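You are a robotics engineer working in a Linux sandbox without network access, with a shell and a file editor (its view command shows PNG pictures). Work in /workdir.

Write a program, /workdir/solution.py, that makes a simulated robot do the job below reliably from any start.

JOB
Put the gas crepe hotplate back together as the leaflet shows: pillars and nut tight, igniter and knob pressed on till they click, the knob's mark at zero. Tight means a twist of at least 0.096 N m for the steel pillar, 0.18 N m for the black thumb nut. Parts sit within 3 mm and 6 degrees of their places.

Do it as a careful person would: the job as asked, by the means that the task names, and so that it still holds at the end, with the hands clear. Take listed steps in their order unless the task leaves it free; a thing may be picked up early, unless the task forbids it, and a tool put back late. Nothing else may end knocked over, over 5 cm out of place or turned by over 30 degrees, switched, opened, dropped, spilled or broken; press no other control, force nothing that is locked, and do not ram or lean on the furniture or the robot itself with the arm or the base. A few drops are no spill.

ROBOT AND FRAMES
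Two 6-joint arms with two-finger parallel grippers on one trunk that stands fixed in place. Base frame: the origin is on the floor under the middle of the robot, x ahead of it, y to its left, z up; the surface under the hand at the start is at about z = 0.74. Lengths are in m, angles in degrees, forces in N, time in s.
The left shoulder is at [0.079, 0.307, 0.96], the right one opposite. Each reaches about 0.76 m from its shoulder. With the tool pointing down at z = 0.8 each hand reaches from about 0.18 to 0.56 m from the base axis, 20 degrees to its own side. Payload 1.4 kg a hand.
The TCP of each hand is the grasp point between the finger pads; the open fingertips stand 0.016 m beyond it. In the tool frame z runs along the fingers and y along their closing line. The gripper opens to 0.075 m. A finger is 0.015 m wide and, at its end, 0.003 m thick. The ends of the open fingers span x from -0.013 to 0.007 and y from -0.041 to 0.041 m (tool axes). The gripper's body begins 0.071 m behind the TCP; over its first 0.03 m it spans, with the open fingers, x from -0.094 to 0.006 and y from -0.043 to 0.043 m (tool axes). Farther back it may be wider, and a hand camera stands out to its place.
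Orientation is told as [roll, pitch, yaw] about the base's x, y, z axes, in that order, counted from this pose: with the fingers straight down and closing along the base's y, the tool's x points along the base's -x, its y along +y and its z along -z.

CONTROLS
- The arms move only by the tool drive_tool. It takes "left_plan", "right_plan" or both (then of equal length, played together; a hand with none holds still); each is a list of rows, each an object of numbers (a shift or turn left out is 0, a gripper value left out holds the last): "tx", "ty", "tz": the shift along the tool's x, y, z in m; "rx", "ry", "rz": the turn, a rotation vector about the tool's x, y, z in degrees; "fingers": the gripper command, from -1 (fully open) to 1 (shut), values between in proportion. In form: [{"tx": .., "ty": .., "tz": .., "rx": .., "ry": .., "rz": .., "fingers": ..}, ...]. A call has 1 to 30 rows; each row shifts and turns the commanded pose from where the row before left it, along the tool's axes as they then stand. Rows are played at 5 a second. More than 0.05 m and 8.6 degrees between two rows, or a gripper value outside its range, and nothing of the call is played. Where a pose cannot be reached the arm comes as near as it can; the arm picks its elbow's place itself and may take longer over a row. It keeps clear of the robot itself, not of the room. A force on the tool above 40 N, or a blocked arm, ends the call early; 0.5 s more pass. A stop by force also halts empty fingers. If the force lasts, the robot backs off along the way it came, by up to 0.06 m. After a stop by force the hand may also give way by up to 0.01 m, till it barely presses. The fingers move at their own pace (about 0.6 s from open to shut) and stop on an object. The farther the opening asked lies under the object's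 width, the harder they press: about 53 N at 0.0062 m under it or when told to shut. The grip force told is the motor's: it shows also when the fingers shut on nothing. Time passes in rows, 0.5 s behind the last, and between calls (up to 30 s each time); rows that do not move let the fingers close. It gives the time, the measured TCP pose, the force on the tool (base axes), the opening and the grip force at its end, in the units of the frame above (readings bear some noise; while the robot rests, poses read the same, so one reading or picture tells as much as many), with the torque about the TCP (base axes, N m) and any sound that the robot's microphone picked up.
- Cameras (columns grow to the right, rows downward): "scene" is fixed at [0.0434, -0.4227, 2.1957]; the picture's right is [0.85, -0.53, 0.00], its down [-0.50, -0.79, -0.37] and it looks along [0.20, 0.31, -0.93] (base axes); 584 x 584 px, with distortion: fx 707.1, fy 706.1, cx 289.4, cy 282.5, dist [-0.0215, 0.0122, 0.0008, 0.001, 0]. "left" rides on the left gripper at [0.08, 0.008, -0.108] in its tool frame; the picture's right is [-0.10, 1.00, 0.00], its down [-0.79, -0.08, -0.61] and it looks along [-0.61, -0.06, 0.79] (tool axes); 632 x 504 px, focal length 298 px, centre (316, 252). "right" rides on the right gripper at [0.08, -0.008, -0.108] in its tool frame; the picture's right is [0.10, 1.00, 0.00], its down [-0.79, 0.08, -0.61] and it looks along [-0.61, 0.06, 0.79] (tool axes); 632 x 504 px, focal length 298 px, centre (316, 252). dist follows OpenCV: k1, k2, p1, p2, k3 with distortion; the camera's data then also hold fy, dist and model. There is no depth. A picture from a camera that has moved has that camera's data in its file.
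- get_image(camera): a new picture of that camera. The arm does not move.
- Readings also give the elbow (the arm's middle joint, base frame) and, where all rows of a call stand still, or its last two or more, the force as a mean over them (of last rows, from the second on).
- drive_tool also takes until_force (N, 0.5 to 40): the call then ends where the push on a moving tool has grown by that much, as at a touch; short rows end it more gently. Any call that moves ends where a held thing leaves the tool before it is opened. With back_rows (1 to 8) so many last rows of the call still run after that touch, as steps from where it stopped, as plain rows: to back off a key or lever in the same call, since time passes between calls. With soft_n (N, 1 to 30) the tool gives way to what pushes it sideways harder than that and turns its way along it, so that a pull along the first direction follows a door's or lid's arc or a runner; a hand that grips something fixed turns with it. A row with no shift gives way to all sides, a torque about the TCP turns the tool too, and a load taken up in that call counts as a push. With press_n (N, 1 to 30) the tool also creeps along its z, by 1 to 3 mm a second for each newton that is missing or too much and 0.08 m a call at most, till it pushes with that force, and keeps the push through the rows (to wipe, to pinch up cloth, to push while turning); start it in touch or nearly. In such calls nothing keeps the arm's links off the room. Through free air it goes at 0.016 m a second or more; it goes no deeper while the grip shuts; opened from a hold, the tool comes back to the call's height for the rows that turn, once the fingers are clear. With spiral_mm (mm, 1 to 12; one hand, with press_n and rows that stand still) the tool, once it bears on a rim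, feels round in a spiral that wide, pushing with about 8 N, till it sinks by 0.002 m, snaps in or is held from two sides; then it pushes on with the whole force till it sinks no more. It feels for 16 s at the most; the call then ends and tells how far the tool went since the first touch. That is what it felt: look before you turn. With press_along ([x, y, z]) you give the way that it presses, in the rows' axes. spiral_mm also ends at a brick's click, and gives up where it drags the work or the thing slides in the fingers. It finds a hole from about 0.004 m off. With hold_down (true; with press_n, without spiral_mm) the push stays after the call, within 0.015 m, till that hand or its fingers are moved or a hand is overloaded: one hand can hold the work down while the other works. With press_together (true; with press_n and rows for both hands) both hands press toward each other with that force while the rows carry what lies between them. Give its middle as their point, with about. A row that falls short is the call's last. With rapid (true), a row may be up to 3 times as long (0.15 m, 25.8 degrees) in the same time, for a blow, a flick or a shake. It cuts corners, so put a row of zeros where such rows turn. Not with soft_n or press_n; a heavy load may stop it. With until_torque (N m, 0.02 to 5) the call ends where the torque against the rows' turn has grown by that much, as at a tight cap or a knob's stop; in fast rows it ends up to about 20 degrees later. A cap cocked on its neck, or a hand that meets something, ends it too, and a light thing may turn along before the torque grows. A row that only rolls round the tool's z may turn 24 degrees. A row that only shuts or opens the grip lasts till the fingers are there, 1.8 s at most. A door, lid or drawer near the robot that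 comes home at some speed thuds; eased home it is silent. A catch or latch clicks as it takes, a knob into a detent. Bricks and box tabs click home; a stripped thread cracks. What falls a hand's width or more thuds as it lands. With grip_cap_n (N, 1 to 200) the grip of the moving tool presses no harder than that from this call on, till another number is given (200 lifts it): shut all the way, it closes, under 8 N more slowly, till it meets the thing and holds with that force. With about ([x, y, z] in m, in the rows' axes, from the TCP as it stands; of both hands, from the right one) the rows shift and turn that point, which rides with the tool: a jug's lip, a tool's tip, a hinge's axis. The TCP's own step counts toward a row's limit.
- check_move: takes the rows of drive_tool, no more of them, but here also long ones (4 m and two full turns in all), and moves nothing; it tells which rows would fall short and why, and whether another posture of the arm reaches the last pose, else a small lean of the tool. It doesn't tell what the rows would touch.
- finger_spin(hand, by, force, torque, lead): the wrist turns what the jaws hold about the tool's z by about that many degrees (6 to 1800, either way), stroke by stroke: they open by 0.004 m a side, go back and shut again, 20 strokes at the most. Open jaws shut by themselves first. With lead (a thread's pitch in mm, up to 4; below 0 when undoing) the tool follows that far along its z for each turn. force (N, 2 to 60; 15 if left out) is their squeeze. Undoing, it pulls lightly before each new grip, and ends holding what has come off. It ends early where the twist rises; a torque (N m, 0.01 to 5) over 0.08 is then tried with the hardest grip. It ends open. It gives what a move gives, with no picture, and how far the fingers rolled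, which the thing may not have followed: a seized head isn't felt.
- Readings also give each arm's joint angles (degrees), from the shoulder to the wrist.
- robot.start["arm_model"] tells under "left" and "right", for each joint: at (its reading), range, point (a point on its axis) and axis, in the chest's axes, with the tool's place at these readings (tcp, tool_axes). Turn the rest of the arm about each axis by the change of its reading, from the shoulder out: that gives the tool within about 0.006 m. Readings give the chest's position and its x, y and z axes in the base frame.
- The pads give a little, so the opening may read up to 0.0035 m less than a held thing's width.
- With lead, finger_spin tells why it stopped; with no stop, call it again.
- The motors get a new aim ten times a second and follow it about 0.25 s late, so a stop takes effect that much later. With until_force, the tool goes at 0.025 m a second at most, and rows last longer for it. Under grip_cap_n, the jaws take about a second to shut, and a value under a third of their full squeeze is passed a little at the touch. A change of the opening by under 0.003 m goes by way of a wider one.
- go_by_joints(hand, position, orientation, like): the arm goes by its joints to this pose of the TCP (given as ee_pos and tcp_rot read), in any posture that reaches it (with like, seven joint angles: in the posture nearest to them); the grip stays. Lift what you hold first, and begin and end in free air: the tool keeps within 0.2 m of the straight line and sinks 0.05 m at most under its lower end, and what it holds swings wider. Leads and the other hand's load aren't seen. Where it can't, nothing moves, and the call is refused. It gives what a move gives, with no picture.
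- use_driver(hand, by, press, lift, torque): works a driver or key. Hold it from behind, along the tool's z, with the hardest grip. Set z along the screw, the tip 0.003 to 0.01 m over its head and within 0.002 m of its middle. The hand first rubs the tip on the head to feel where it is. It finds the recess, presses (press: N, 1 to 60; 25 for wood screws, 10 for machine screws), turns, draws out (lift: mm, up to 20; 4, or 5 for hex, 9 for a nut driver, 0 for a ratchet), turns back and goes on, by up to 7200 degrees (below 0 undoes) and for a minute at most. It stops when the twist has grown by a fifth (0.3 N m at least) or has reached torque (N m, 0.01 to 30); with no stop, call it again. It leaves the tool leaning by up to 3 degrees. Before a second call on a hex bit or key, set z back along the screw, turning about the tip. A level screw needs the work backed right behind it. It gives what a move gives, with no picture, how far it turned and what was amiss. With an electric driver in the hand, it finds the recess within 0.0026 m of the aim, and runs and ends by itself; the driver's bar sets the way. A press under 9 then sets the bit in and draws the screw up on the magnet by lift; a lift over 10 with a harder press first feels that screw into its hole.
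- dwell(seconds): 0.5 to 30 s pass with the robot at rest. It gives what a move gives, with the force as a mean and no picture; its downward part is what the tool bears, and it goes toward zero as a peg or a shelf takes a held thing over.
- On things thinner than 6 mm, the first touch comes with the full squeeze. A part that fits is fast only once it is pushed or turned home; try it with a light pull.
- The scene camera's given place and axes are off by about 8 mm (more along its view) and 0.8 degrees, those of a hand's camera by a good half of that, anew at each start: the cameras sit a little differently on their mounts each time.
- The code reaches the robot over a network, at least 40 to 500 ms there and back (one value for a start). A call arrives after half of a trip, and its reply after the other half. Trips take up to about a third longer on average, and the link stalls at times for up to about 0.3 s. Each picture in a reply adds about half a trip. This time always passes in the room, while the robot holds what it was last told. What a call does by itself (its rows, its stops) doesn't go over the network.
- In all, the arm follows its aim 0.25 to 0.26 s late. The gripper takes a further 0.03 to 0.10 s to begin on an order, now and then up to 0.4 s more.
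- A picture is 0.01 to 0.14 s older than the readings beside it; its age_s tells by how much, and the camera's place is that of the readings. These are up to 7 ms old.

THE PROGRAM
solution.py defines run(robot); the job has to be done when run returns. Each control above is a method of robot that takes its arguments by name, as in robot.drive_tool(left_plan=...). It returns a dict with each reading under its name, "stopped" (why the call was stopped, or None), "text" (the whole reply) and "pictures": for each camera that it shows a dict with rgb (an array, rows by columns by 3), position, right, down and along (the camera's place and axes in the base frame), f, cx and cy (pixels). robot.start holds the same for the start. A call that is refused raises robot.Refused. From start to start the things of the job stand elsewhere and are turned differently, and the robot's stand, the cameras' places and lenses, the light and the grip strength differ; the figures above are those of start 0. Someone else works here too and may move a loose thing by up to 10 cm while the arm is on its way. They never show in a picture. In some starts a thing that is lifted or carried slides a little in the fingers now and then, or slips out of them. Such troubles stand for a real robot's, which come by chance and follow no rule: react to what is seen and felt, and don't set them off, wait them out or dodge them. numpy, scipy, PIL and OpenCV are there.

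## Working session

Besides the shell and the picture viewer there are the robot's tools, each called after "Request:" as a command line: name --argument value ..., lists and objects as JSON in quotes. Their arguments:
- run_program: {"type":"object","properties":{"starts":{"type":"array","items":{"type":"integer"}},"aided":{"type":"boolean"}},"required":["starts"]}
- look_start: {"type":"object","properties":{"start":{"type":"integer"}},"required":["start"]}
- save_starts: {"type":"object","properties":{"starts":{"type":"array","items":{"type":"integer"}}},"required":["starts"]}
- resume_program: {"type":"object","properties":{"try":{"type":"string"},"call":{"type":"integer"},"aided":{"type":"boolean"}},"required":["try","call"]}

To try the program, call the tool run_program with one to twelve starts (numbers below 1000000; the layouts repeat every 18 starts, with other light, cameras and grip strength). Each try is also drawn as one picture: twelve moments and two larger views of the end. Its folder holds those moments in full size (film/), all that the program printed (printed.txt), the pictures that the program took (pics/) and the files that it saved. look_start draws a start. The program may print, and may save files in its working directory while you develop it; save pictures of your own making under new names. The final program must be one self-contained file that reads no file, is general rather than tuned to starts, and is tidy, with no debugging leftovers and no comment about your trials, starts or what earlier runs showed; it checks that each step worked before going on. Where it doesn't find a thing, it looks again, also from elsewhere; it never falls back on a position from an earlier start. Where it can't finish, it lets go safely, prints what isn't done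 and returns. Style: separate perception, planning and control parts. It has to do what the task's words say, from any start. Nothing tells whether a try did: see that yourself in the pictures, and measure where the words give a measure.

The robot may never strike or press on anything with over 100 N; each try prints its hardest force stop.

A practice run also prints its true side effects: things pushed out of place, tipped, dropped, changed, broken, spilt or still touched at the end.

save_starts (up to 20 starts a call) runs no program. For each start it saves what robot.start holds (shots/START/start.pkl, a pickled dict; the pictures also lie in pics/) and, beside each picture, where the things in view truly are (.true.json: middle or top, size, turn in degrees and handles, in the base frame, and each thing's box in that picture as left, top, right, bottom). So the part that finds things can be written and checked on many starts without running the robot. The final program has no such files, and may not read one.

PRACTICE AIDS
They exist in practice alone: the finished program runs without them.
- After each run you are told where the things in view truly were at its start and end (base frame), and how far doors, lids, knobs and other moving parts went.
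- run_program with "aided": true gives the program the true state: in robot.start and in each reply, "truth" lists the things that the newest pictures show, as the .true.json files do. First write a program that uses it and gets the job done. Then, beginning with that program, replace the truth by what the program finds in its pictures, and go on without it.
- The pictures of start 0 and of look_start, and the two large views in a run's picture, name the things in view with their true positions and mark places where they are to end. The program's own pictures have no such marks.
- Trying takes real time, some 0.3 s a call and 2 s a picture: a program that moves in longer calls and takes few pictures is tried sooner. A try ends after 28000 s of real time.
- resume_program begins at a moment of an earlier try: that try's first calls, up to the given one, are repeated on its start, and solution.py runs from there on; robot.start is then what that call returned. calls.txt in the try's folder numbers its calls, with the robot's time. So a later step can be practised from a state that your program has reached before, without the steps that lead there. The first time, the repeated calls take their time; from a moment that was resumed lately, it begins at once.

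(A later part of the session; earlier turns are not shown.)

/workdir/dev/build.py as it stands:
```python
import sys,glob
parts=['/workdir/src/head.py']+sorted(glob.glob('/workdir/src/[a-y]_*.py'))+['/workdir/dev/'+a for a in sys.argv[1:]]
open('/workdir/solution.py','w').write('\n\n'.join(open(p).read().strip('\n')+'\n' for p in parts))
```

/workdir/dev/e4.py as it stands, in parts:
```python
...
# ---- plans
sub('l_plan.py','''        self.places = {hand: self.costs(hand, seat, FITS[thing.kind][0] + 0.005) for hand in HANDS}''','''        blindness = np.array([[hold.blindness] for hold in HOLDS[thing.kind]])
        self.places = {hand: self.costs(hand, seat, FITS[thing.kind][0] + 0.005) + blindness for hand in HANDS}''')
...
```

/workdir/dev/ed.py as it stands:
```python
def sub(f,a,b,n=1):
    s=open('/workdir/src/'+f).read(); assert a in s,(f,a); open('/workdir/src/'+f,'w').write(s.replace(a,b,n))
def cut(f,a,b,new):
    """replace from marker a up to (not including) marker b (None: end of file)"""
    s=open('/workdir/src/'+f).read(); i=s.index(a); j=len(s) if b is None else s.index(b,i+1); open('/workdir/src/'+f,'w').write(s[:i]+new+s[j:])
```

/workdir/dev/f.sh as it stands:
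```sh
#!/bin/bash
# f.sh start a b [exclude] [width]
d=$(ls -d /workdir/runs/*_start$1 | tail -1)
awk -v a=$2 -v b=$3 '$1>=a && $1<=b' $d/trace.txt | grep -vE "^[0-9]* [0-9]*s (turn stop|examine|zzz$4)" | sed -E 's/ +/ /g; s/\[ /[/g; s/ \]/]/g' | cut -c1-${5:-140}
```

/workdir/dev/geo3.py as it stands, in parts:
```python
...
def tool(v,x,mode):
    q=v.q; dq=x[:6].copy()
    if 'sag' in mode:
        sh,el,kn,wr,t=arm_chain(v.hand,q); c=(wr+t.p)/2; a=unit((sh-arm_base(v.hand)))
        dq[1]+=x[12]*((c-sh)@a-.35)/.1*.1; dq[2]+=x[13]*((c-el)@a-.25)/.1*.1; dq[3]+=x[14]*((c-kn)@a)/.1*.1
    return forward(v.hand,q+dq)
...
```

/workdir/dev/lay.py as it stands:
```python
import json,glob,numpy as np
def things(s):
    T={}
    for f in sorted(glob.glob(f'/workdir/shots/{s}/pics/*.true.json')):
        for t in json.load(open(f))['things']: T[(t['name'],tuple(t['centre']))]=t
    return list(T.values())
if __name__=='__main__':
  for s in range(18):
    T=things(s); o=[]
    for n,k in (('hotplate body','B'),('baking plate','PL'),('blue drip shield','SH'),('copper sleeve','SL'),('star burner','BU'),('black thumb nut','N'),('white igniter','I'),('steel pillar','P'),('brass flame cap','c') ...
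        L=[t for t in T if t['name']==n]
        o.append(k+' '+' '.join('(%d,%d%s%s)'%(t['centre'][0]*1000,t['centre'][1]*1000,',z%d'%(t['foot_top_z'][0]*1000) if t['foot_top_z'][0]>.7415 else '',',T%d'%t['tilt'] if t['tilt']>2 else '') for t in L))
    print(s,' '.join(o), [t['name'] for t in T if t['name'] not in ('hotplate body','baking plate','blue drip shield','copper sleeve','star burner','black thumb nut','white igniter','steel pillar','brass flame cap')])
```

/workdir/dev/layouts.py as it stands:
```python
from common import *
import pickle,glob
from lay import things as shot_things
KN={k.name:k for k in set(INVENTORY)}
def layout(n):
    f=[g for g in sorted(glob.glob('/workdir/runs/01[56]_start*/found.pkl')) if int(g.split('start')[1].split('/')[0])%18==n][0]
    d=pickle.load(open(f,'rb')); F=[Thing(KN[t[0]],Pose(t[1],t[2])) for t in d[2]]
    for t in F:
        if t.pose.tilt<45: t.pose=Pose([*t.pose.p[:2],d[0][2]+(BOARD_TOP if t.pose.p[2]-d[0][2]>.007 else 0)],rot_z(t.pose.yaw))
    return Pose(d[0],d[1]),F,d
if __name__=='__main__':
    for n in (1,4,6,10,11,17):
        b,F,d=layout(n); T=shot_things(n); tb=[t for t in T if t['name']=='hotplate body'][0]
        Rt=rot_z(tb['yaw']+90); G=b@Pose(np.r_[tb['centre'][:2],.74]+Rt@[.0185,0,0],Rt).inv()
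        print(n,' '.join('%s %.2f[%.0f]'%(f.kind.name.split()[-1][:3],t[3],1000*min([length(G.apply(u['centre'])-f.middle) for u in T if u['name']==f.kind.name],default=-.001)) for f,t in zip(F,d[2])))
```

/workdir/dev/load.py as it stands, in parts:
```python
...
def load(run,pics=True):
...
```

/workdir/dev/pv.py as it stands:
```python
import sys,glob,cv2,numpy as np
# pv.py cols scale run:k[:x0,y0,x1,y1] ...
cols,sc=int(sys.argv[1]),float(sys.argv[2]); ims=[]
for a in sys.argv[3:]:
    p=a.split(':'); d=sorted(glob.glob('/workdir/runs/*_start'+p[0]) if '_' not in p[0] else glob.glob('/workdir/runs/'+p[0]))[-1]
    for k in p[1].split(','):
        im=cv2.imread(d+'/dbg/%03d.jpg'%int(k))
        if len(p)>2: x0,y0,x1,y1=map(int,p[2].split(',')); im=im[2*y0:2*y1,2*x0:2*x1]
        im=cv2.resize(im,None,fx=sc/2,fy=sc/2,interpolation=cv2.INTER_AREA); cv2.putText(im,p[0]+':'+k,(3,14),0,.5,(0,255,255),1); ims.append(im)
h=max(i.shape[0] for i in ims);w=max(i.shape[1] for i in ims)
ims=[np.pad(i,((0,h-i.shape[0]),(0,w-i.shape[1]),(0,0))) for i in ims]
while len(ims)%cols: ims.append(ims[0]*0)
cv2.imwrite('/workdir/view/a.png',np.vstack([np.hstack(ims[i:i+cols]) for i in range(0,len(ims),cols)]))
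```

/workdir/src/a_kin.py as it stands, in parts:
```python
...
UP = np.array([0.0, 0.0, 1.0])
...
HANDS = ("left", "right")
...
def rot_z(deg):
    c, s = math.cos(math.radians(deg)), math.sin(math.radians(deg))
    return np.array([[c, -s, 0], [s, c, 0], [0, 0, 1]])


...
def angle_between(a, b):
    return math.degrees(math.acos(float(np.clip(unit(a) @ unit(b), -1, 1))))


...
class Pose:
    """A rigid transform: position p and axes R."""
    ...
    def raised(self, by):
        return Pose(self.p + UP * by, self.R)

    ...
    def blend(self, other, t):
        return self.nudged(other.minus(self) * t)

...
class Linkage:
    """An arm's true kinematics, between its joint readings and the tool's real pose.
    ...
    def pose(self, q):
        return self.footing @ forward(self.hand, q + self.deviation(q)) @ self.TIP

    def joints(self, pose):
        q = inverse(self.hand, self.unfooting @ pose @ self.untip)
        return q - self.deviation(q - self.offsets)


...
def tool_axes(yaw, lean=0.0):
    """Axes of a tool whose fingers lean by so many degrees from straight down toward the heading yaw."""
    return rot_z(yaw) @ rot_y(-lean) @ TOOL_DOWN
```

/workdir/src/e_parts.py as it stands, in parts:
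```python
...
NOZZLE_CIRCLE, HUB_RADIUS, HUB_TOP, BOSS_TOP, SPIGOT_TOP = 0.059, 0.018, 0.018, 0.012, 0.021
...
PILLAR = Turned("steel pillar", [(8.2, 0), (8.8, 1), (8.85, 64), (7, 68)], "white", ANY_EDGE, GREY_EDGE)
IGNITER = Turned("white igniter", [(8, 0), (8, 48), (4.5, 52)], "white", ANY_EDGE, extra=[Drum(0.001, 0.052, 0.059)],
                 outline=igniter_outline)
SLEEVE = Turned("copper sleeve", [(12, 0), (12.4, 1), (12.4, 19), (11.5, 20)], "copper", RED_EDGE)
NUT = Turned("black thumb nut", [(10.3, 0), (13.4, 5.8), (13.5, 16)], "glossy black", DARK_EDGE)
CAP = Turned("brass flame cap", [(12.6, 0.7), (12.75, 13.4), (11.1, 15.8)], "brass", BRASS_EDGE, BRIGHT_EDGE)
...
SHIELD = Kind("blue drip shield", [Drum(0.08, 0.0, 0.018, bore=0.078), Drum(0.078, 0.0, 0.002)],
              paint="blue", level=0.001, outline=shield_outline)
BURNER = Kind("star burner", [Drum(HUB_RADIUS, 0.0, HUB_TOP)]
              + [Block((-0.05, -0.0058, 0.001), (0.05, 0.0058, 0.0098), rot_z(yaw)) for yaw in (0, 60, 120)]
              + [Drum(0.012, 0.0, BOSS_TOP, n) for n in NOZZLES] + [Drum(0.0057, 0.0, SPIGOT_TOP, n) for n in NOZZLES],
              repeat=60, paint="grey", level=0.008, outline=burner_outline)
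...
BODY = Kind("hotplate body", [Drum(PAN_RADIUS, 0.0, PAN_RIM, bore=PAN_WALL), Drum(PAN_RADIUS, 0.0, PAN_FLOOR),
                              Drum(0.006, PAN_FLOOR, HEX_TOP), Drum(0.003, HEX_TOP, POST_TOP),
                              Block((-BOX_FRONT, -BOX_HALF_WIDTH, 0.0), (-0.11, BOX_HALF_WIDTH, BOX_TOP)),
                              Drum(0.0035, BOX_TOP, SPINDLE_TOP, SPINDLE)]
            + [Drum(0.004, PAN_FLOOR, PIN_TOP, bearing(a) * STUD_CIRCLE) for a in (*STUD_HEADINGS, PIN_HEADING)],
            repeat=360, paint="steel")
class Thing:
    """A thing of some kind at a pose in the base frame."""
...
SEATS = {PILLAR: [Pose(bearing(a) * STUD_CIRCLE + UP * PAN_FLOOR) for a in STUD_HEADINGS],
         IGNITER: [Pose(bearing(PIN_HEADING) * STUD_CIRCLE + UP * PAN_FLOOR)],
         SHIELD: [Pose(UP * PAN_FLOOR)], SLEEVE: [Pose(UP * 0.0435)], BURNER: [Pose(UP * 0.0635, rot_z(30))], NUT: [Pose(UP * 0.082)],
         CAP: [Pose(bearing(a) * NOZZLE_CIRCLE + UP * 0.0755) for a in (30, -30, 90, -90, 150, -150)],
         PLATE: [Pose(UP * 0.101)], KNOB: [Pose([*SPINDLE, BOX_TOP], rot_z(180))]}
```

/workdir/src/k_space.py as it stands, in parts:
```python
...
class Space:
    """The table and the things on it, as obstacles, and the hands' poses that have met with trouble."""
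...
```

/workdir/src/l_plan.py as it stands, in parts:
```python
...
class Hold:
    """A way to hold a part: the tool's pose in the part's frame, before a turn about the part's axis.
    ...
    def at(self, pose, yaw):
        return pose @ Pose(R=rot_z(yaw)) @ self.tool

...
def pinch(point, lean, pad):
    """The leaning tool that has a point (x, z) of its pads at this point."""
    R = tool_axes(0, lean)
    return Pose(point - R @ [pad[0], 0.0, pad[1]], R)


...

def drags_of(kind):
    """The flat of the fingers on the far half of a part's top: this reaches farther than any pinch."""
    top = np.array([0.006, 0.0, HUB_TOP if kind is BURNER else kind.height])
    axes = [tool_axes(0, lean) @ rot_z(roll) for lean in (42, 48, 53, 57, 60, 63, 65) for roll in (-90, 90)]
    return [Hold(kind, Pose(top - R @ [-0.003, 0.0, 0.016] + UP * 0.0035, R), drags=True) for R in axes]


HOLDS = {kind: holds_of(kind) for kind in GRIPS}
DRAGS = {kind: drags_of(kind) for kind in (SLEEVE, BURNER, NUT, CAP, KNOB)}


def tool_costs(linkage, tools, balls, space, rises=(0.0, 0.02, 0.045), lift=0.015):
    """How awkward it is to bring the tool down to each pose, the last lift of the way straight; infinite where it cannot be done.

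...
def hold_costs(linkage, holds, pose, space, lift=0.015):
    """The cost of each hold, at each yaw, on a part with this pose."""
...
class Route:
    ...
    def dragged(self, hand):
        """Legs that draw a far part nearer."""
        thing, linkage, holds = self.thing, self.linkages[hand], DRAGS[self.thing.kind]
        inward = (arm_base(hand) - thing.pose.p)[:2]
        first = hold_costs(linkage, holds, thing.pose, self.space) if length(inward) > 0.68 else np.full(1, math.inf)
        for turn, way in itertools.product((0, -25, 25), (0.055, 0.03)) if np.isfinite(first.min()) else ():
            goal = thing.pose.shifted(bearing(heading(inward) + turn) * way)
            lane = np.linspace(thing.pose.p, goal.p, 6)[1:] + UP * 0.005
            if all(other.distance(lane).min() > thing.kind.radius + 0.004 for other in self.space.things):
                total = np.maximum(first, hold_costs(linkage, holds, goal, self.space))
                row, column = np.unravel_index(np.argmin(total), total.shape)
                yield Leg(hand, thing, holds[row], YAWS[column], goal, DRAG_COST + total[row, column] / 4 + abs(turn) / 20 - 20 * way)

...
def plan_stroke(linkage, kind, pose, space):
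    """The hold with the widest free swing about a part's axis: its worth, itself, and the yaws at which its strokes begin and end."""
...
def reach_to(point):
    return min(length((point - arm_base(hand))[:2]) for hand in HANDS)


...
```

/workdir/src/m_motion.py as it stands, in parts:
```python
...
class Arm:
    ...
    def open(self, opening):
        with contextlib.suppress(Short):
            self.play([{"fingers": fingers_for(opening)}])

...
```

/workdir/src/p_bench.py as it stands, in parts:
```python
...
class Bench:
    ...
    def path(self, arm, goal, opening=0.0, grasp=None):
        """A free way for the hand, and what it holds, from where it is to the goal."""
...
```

View /workdir/view/a.png

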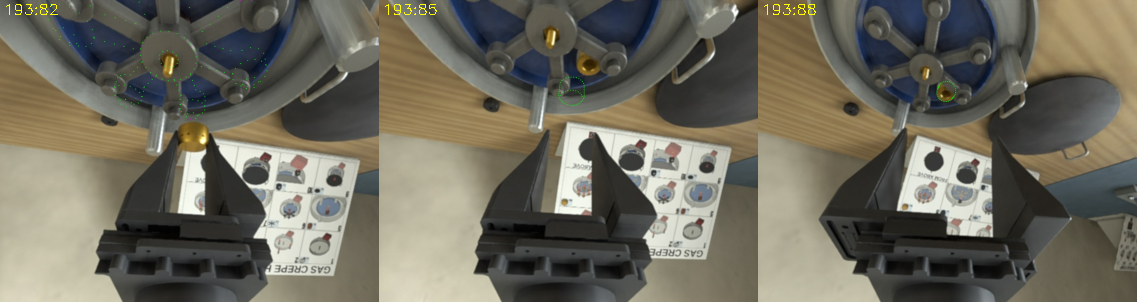

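```bash
cd /workdir/dev; cat > e50.py <<'EOF'
import sys; sys.path.insert(0,'/workdir/dev')
from ed import *
# --- drags
cut('l_plan.py','def drags_of(kind):','HOLDS = {kind','''def drags_of(kind):
    """The shut fingers, hooked over the far edge of a part's top or into its bore: this reaches farther than any pinch."""
    edge, top = (HUB_RADIUS, HUB_TOP) if kind is BURNER else (kind.profile[-1][0], kind.height)
    hooks = [(edge, 0.007, 0.0), (edge, 0.003, 4.0)] + [(0.006, 0.0, 12.0)] * (kind in (SLEEVE, BURNER))
    holds = []
    for (far, overhang, cost), lean, roll in itertools.product(hooks, (42, 48, 53, 57, 60, 63, 65), (-90, 90)):
        R = tool_axes(0, lean) @ rot_z(roll)
        underside = [-0.003, -math.copysign(0.0037, R[2, 1]), 0.016 - overhang / math.sin(math.radians(lean))]
        holds.append(Hold(kind, Pose([far, 0.0, top] - R @ underside, R), cost, drags=True))
    return holds


''')
sub('l_plan.py','''                total = np.maximum(first, hold_costs(linkage, holds, goal, self.space))
''','''                total = np.max([first] + [hold_costs(linkage, holds, thing.pose.blend(goal, share), self.space) for share in (0.5, 1.0)], 0)
''')
EOF
cat ed.py; cp -r ../src /tmp/src_bak_1230; python3 e50.py; grep -n "def drags_of" -A14 ../src/l_plan.py | tail -6; (python3 p14.py sle,bur,nut,cap,kno 0 1 2 3 4 5 6 7 8 > /tmp/a.txt &  python3 p14.py sle,bur,nut,cap,kno 9 10 11 12 13 14 15 16 17 > /tmp/b.txt; wait); cat /tmp/a.txt /tmp/b.txt | awk '{o=$1; for(i=2;i<=NF;i++) if($i~/D|NONE|MISS|>|s$/) o=o" "$i; print o}'
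```

```text
def sub(f,a,b,n=1):
    s=open('/workdir/src/'+f).read(); assert a in s,(f,a); open('/workdir/src/'+f,'w').write(s.replace(a,b,n))
def cut(f,a,b,new):
    """replace from marker a up to (not including) marker b (None: end of file)"""
    s=open('/workdir/src/'+f).read(); i=s.index(a); j=len(s) if b is None else s.index(b,i+1); open('/workdir/src/'+f,'w').write(s[:i]+new+s[j:])
78-    return holds
79-
80-
81-HOLDS = {kind: holds_of(kind) for kind in GRIPS}
82-DRAGS = {kind: drags_of(kind) for kind in (SLEEVE, BURNER, NUT, CAP, KNOB)}
83-
0 sle:r44/44(5.9)>l0/0(0.3) 7s
1 nut:l50/50(6.7)>l0/0(0.1)[200@0,70@37] 4s
2 cap:NONE cap:r0/0(6.3)>l37/37(3.8) 3s
3 sle:rD65/65(12.6)>r50/50(8.7)>l30/30(1.8) nut:r50/50(8.1)>l20/20(1.5)[105@30,95@37] 10s
4 cap:r54/54(10.6)>l20/20(1.1) cap:r54/54(9.4)>r0/0(0.0) 8s
5 kno:l0/0(3.3)>r10/10(0.8) 5s
6 sle:r10/10(3.0)>l0/0(0.3) nut:r50/50(6.6)>l0/0(0.1)[200@0,75@44] cap:l44/44(5.7)>l0/0(0.0) cap:r0/0(2.5)>l0/0(0.0) 10s
7 kno:l20/20(3.5)>l0/0(0.4) 4s
8 cap:r20/20(7.7)>l37/37(4.2) cap:r0/0(4.1)>l30/30(1.6) 5s
9 3s
10 cap:r0/0(2.5)>l0/0(0.0) cap:r44/44(5.7)>l0/0(0.0) 7s
11 nut:r44/44(5.9)>l0/0(0.1)[200@0,130@30] 6s
12 MISSING nut:r0/0(2.6)>l0/0(0.1)[200@0,70@44] cap:lD48/48(10.0)>l50/50(8.3)>l0/0(0.0) 12s
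13 nut:rD63/63(13.2)>r54/54(8.2)>r10/10(0.4)[80@44,135@20] 8s
14 cap:r54/54(10.8)>l0/0(0.0) 5s
15 sle:rD65/65(14.2)>r54/54(10.4)>l30/30(1.8) nut:rD57/57(9.6)>r44/44(7.4)>l30/30(1.6)[105@37,90@37] 10s
16 sle:rD60/60(9.7)>r50/50(7.3)>l0/0(0.6) nut:r44/44(6.7)>l10/10(0.3)[160@20,45@54] cap:r10/10(3.1)>l10/10(0.4) 10s
17 sle:r50/50(8.4)>r10/10(1.0) 4s
```

```bash
cd /workdir; sed -n '1,125p' src/k_space.py
```

```text
# ======================================================================================
# Planning: free space, paths and places to look from
# ======================================================================================

FAR, OWN_MARGIN, LEAST_BEND = 0.03, 0.02, 34.0
SIGHT_LINE = np.array([-math.sin(math.radians(20)), 0.0, math.cos(math.radians(20))])


def finger_balls():
    """Balls (x, y, z, radius) that fill one finger, y counted from its pad."""
    balls = []
    for z, thickness in ((16, 3), (9, 3.6), (1, 4.6), (-9, 6), (-20, 9.5), (-33, 14), (-48, 19), (-64, 23)):
        r = thickness / 2
        front, back = 6 - 0.04 * z - r, -12 - 0.66 * (16 - z) + r
        balls += [(x, r, z, r) for x in np.linspace(back, front, 2 + int((front - back) / max(7, thickness)))]
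    return np.array(balls) / 1000


def hand_balls():
    """Balls that fill the gripper's body, its rail, the camera on its bracket and the wrist."""
    balls = [(x, y, z, 18) for x in (-76, -55, -33, -12) for y in (-25, 0, 25) for z in (-89, -115, -140)]
    balls += [(x, y, -84, 13) for x in (-70, -45, -20, 0) for y in (-52, 52)]
    balls += [(x, y, z, 12) for x, z in ((83, -112), (70, -126)) for y in (-18, -6, 6, 18)]
    balls += [(48, 0, -135, 14), (24, 0, -140, 16), (-44, 0, -170, 40), (-44, 0, -215, 40)]
    return np.array(balls) / 1000


FINGER_BALLS, HAND_BALLS = finger_balls(), hand_balls()


def gripper_balls(opening):
    finger = FINGER_BALLS + [0, opening / 2, 0, 0]
    return np.concatenate([finger, finger * [1, -1, 1, 1], HAND_BALLS])


def load_balls(kind, in_tool):
    """Balls round a held thing, in the tool's frame."""
    if isinstance(kind, Turned):
        points, radius = np.outer(np.linspace(0.005, kind.height - 0.005, 5), UP), kind.radius
    else:
        points, radius = np.array([bearing(a) * r * kind.radius for a in range(0, 360, 12) for r in (0.3, 0.6, 0.95)]), 0.008
    return np.c_[in_tool.apply(points), np.full(len(points), radius)]


def rest_pose(hand):
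    yaw = 40 * SIDE[hand]
    return Pose(arm_base(hand) + bearing(yaw) * 0.24 + UP * 0.02, tool_axes(yaw))


# What each hand can meet of the robot itself: the deck, the upper arms, and the other hand at rest.
DECK = Block(*DECK_CORNERS)
OWN_PARTS = {hand: [DECK, Drum(0.1, 0.96, 1.3, rest_pose(OTHER[hand]).p)] + [Drum(0.06, 0.86, 1.3, arm_base(side)) for side in HANDS]
             for hand in HANDS}


def own_gaps(hand, balls, poses):
    """For each pose, how far these balls are outside the margin that the robot keeps from itself."""
    points = np.array([pose.apply(balls[:, :3]) for pose in poses])
    gaps, near = np.full(len(poses), FAR), points[..., 0].min(1) < 0.4
    if near.any():
        gaps[near] = (np.min([solid.distance(points[near]) for solid in OWN_PARTS[hand]], 0) - balls[:, 3]).min(1) - OWN_MARGIN
    return gaps


def hand_guards(hand, tool):
    """Upright drums round a hand at this pose and round its forearm, as obstacles for the other hand."""
    wrist = tool.apply([-0.044, 0.0, -0.2])
    drums = [(tool.p, 0.035), (tool.apply([-0.045, 0.0, -0.1]), 0.085), (tool.apply([0.07, 0.0, -0.115]), 0.05),
             (wrist, 0.08), (0.6 * wrist + 0.4 * arm_base(hand), 0.08)]
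    return [Thing(Kind("hand", [Drum(radius, 0.0, 0.45)]), Pose(point - UP * 0.6 * radius)) for point, radius in drums]


class Space:
    """The table and the things on it, as obstacles, and the hands' poses that have met with trouble."""

    def __init__(self, table, things, shunned=()):
        self.table, self.things, self.shunned = table, list(things), shunned

    def without(self, *things):
        return Space(self.table, [t for t in self.things if t not in things], self.shunned)

    def troubles(self, hand, pose):
        return sum(who == hand and length(other.p - pose.p) < 0.1 and np.trace(other.R.T @ pose.R) > 2.85 for who, other in self.shunned)

    def gaps(self, balls, poses):
        """For each pose, the least gap of these balls to the things, and that to the table."""
        points = np.array([pose.apply(balls[:, :3]) for pose in poses])
        radii = np.broadcast_to(balls[:, 3], points.shape[:2])
        gaps, above = np.full(radii.shape, FAR), points[..., 2] - radii - self.table
        for thing in self.things:
            if thing.pose.tilt < 45:
                near = ((above < thing.pose.p[2] - self.table + thing.kind.height + thing.kind.radius * thing.pose.tilt / 57 + FAR)
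                        & (np.hypot(*np.moveaxis(points[..., :2] - thing.pose.p[:2], -1, 0)) - radii < thing.kind.radius + FAR))
            else:
                near = np.linalg.norm(points - thing.middle, axis=-1) - radii < thing.kind.height + FAR
            if near.any():
                gaps[near] = np.minimum(gaps[near], thing.distance(points[near]) - radii[near])
        return gaps.min(1), above.min(1)

    def clearance(self, balls, poses):
        return float(np.min(self.gaps(balls, poses)))


def within_reach(linkage, pose, anchor=None):
    """The pose, drawn in as far as the elbow needs and pushed out from the robot's own parts.

    No more is asked of it than holds for the anchor, a pose from which it was raised."""
    hand, balls = linkage.hand, gripper_balls(0.04)
    bend = min(LEAST_BEND, linkage.joints(anchor)[2] - 0.1) if anchor else LEAST_BEND
    gap = min(0.0, own_gaps(hand, balls, [anchor])[0] - 1e-4) if anchor else 0.0
    for _ in range(100):
        if linkage.joints(pose)[2] < bend:
            pose = pose.shifted(unit((arm_base(hand) - pose.p) * [1, 1, 0]) * 0.001)
        elif own_gaps(hand, balls, [pose])[0] < gap:
            pose = pose.shifted([0.002, 0.0, 0.0])
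        else:
            break
    return pose


def between(linkage, first, last):
    """Poses along the straight way in joint space."""
    a, b = clamped(linkage.joints(first)), clamped(linkage.joints(last))
    count = 2 + int(np.max(np.abs(b - a) * [1, 1, 1, 0.5, 0.5, 0.3]) / 1.5)
    return [linkage.pose(a + (b - a) * t) for t in np.linspace(0, 1, count)]
```

```bash
cd /workdir/dev; cat > z30.py <<'EOF'
from layouts import *
import pickle
for n in (2,):
    b,F,d=layout(n); print(b.p,b.yaw)
    for t in F:
        if t.kind is CAP: print(np.round(t.pose.p*1000), round(reach_to(t.pose.p),3))
    d=pickle.load(open('/workdir/runs/023_start182/found.pkl','rb')); print(d[0])
    for t in d[2]:
        if 'cap' in t[0]: print(np.round(t[1]*1000),t[3])
L={h:Linkage(h,np.zeros(10)) for h in HANDS}
print('stud reach',[(n,round(max(reach_to((layout(n)[0]@s).p) for s in SEATS[PILLAR]),3)) for n in range(18)])
EOF
python3 z30.py; ./f.sh 182 0 3000 '|zzz' 130 | grep -E "== |!!" | head -50
```

```text
[0.6666 0.0091 0.7404] 0.5917400434004776
[ 500. -188.  740.] 0.454
[443. -41. 740.] 0.462
[ 581. -232.  740.] 0.525
[ 560. -283.  740.] 0.501
[ 502. -247.  740.] 0.446
[ 434. -295.  740.] 0.374
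[0.6635 0.0022 0.7371]
[440. -47. 737.] 0.5624496756925336
[ 496. -252.  737.] 0.4828914512505168
[ 575. -236.  737.] 0.47736859611241533
[ 425. -298.  737.] 0.4053207324717217
[ 554. -287.  737.] 0.3857417076079189
[ 494. -191.  737.] 0.30637823628164346
stud reach [(0, 0.528), (1, 0.488), (2, 0.761), (3, 0.646), (4, 0.595), (5, 0.47), (6, 0.516), (7, 0.539), (8, 0.685), (9, 0.6), (10, 0.602), (11, 0.548), (12, 0.522), (13, 0.618), (14, 0.57), (15, 0.662), (16, 0.608), (17, 0.622)]
92 225s == body left 2.607393099949017 [-37.2 17.3 0.] 
124 313s == steel pillar left True cost 31.9 lean 65/65 [484.9 280.7 749.1] 
135 334s !! the left arm stopped: stopped in row 2 (left hand): the held thing left the tool; the commanded pose is now the measur
144 350s == steel pillar right True cost 32.2 lean 65/65 [473. 282.7 749.6] 
301 717s == steel pillar left True cost 1.6 lean 30/30 [498.7 349.6 737.1] 
344 813s !! a steel pillar is stuck 
353 828s == steel pillar left True cost 2.1 lean 20/20 [600.1 424.2 737.1] 
385 885s !! a steel pillar does not go on 
404 933s == steel pillar left True cost 2.1 lean 30/30 [580.3 102.3 790.2] 
417 953s !! the left arm stopped: stopped in row 4 (left hand): the held thing left the tool; the commanded pose is now the measur
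458 1023s == steel pillar left True cost 2.1 lean 30/30 [480. 480. 738.2] 
460 1029s !! a steel pillar has been moved 
460 1029s !! GIVE UP 
463 1034s == steel pillar left False cost 4.1 lean 0/0 [465.7 484.5 737.6] [420. 0. 738.8] 
488 1086s == steel pillar right True cost 1.6 lean 30/30 [420. 0. 738.8] 
546 1284s == white igniter left False cost 5.8 lean 0/0 [490. 238.8 749.1] [420. 0. 738.8] 
567 1338s == white igniter right True cost 3.3 lean 30/30 [420. 0. 738.8] 
592 1391s == blue drip shield right True cost 3.4 lean 38/38 [705. -229.6 737.1] 
627 1463s == copper sleeve right True cost 8.4 lean 44/44 [485.8 -313.4 737.1] 
659 1529s == star burner right True cost 3.3 lean 44/44 [541.9 -499.5 737.1] 
690 1600s == black thumb nut right True cost 8.1 lean 44/44 [710.8 -396.4 737.1] 
779 1909s == turn burner left -4.5493800979759875 1.4693877551020402 
828 2026s == brass flame cap left True cost 13.7 lean 50/50 [439.7 -47.2 737.1] 
839 2051s !! the left arm stopped: stopped in row 1 (left hand): the held thing left the tool; the commanded pose is now the measu
849 2072s == brass flame cap left True cost 16.2 lean 50/50 [430.4 -44. 738.8] 
925 2254s !! a brass flame cap does not go on 
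944 2296s == brass flame cap left True cost 16.8 lean 50/50 [493.9 -191.3 737.1] 
1021 2456s !! not seen 
1021 2456s !! a brass flame cap is not where it was 
1143 2700s !! a brass flame cap is not to be found 
1143 2700s !! GIVE UP 
```

```bash
cd /workdir/dev; cat > z31.py <<'EOF'
from layouts import *
import pickle,glob
L={h:Linkage(h,np.zeros(10)) for h in HANDS}
def show(tag,b):
    o=[]; F=[]
    for kind in (PILLAR,IGNITER,SHIELD,SLEEVE,BURNER,NUT):
      for s in SEATS[kind]:
        S=b@s; sp=Space(b.p[2],F+[Thing(BODY,b)])
        if kind in (PILLAR,NUT):
            P={h:plan_stroke(L[h],kind,S.raised(.0012),sp) for h in HANDS}; h=max(HANDS,key=lambda h:P[h][0] if P[h] else -1e9)
            if P[h]:
                w,hold,f,l=P[h]; q2=min(L[h].joints(hold.at(S,y))[2] for y in np.linspace(f,l,9))
                o.append('%s%s %d..%d@%d q%d r%.0f'%('N'*(kind is NUT),h[0],f,l,angle_between(hold.tool.R[:,2],-UP),q2,1000*reach_to(S.p)))
            else: o.append('-')
        F.append(Thing(kind,S))
    print(tag,np.round(b.p*1000),' | '.join(o),flush=True)
for f in sorted(glob.glob('/workdir/runs/02[23]_*/found.pkl')):
    d=pickle.load(open(f,'rb')); n=int(f.split('start')[1].split('/')[0]); show('%d L%d'%(n,n%18),Pose(d[0],d[1]))
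EOF
python3 z31.py; grep -h "strokes" ../runs/023_start193/trace.txt; ./f.sh 193 100 260 '|zzz' 130 | grep "stroke " | head -8
```

```text
169 L7 [450.  73. 741.] l 405..265@29 q40 r538 | l 437..237@0 q89 r371 | l 417..217@0 q45 r447 | Nl 430..230@0 q51 r452
171 L9 [496. -24. 740.] r 430..345@37 q42 r600 | l 427..227@0 q50 r456 | r 487..287@0 q63 r432 | Nr 470..315@19 q39 r516
176 L14 [487.  76. 741.] l 390..290@29 q36 r571 | l 442..242@0 q75 r406 | l 422..222@9 q57 r477 | Nl 435..235@9 q57 r482
177 L15 [567.  18. 739.] l 365..300@50 q37 r665 | l 435..235@9 q49 r497 | r 465..305@19 q40 r517 | Nl 380..275@37 q37 r580
178 L16 [559. 176. 741.] l 385..310@37 q41 r608 | l 452..252@0 q53 r450 | l 432..232@9 q47 r499 | Nl 425..265@19 q38 r514
181 L1 [436. 177. 742.] l 445..245@9 q54 r489 | l 452..252@0 q102 r330 | l 427..227@0 q82 r388 | Nl 442..242@0 q78 r396
182 L2 [663.   2. 737.] - | l 385..290@37 q37 r595 | r 430..335@37 q36 r596 | Nl 360..310@50 q35 r673
183 L3 [548.  27. 741.] l 365..305@44 q40 r646 | l 437..237@9 q60 r478 | r 487..287@9 q45 r502 | Nl 385..275@29 q36 r559
184 L4 [490. -24. 743.] r 435..340@37 q38 r595 | l 427..227@0 q53 r450 | r 487..287@0 q66 r427 | Nr 475..310@19 q39 r511
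185 L5 [400. 131. 740.] l 437..237@0 q39 r469 | l 445..245@0 q109 r305 | l 420..220@0 q84 r384 | Nl 435..235@0 q84 r380
186 L6 [465. 183. 741.] l 430..265@19 q36 r516 | l 457..257@0 q92 r362 | l 432..232@0 q76 r404 | Nl 447..247@0 q67 r421
188 L8 [589.  22. 741.] l 355..320@50 q37 r685 | l 420..260@19 q36 r518 | r 455..315@29 q39 r536 | Nl 375..290@37 q38 r598
192 L12 [469. 179. 739.] l 425..270@19 q37 r521 | l 455..255@0 q91 r363 | l 432..232@0 q72 r415 | Nl 442..242@0 q65 r427
193 L13 [544. -93. 743.] r 425..335@44 q39 r617 | r 470..320@19 q36 r522 | r 472..272@0 q51 r454 | Nr 455..310@29 q42 r526
195 L15 [562.  20. 741.] l 365..300@50 q43 r659 | l 432..232@9 q52 r492 | r 470..300@19 q37 r514 | Nl 380..275@37 q42 r575
196 L16 [559. 175. 740.] l 385..310@37 q40 r609 | l 452..252@0 q53 r451 | l 432..232@9 q47 r499 | Nl 425..265@19 q38 r515
197 L17 [547. -86. 743.] r 420..335@44 q40 r623 | r 460..320@19 q37 r526 | r 472..272@0 q46 r460 | Nr 450..310@29 q39 r532
102 274s strokes right 415.0 345.0 37.0 
169 478s strokes right 470.0 315.0 19.999999999999993 
256 743s strokes right 477.5 277.5 0.0 
110 296s stroke 70 False 0 0.16 [-1.5 2. 4.4 1. 0.1 1.] 16.9 42.1 z43 
112 304s stroke 140 False 0 0.21 [-7.1 3.8 -8.5 1.1 1.9 1.] 13.8 35.0 z43 
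114 311s stroke 210 False 0 0.11 [-2.6 4.9 -1.3 1.9 1. 0.7] 16.0 35.6 z43 
116 320s stroke 280 False 0 0.10 [-4.6 2.7 -0.5 0.8 0.8 1.] 16.9 42.2 z42 
118 328s stroke 350 False 0 0.11 [-9.4 2.3 -10.6 0.8 2.3 1.] 15.3 40.0 z42 
120 336s stroke 420 False 0 0.08 [-5.2 3.3 -7.2 0.9 1.4 1.] 16.8 34.2 z42 
122 344s stroke 490 False 0 0.23 [-8.7 2.9 -10.8 0.9 2.1 0.9] 14.2 49.6 z42 
124 351s stroke 560 False 0 0.18 [-8.5 2.7 -9.3 0.9 2.1 0.9] 14.9 36.1 z42 
```

```bash
cd /workdir/dev; ./f.sh 182 820 860 '|zzz' 150; k=$(./f.sh 182 828 838 | grep -o '#[0-9]*' | tr -d '#' | head -4 | tr '\n' ','); echo $k; python3 pv.py 2 0.8 182:${k%,}
```

```text
820 2011s stroke 2250 False 0 0.15 [2.4 0.7 3.5 -0.2 -0.8 1.4] 25.6 53.5 z82 
822 2017s stroke 2265 True 0 -0.05 [1.6 0.8 4.9 -0.1 -1.2 1.2] 25.6 53.0 z82 
824 2021s stroke 2265 True 0 -0.12 [2.2 3.3 5.3 0.5 -1.2 -2.2] 26.8 53.2 z82 
828 2026s check True 0.69/40 [0.6 -0.4 -0.6 0. -0. -0.] tru [1. -0.4 -0.6] T0 Y122 z82 #92
828 2026s == brass flame cap left True cost 13.7 lean 50/50 [439.7 -47.2 737.1] 
831 2038s watch 0.74/52 [-1.1 3.2 2.2 0.1 -0.1 -0.] tru [2. 3.7 0.5] T0 Y155 z0 #93
833 2042s watch 0.65/52 [-0.4 -0.3 0.5 0. -0.2 0.] tru [1.6 3.4 0.9] T0 Y155 z0 #94
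834 2046s down [-0.4 0.9 -1.5 0.2 0.2 0.1] q [51.5 51.4 92. 10.5 131.6 52.5] 
835 2046s centre 0.55/52 [0.2 0. -0.1 -0. -0.1 0.] #95
836 2047s grip 25.0 30.4 
837 2047s in hand 0.62|0.63/32 [0.1 0.1 -0.2 0.2 0.1 0.] #96
838 2050s lifted [-0.4 2.4 -5.6 0.6 0.6 0.] [3.2, -5.2, -3.3] 
839 2051s !! the left arm stopped: stopped in row 1 (left hand): the held thing left the tool; the commanded pose is now the measured one 
849 2072s search brass flame cap 3 [430.4 -44. 738.8] 0.0 tru [2.8 2.8 -0.1] T0 Y150 z0 
849 2072s == brass flame cap left True cost 16.2 lean 50/50 [430.4 -44. 738.8] 
852 2083s watch 0.72/52 [-0.8 2.2 1. 0. -0.2 -0.] tru [1.9 5. 0.9] T0 Y150 z0 #97
854 2086s watch 0.67/52 [-0.3 -0.8 0.2 -0. -0.1 -0.] tru [1.6 4.2 1.1] T0 Y150 z0 #98
855 2090s down [0.5 1. -0.5 0. -0.1 -0.] q [50.7 46.9 102.8 -4. 125.6 40.5] 
856 2090s centre 0.63/52 [0.4 -0.4 -0.4 0. -0. -0.] #99
857 2092s grip 24.8 31.3 
858 2092s in hand 0.34|0.66/35 [0.8 0.1 -1.4 0. -0.2 0.] SLID #100
859 2095s lifted [-0.5 3.2 -6.9 0.6 0.5 0.1] [-0.2, 1.0, -2.1] 
92,93,94,95,
```

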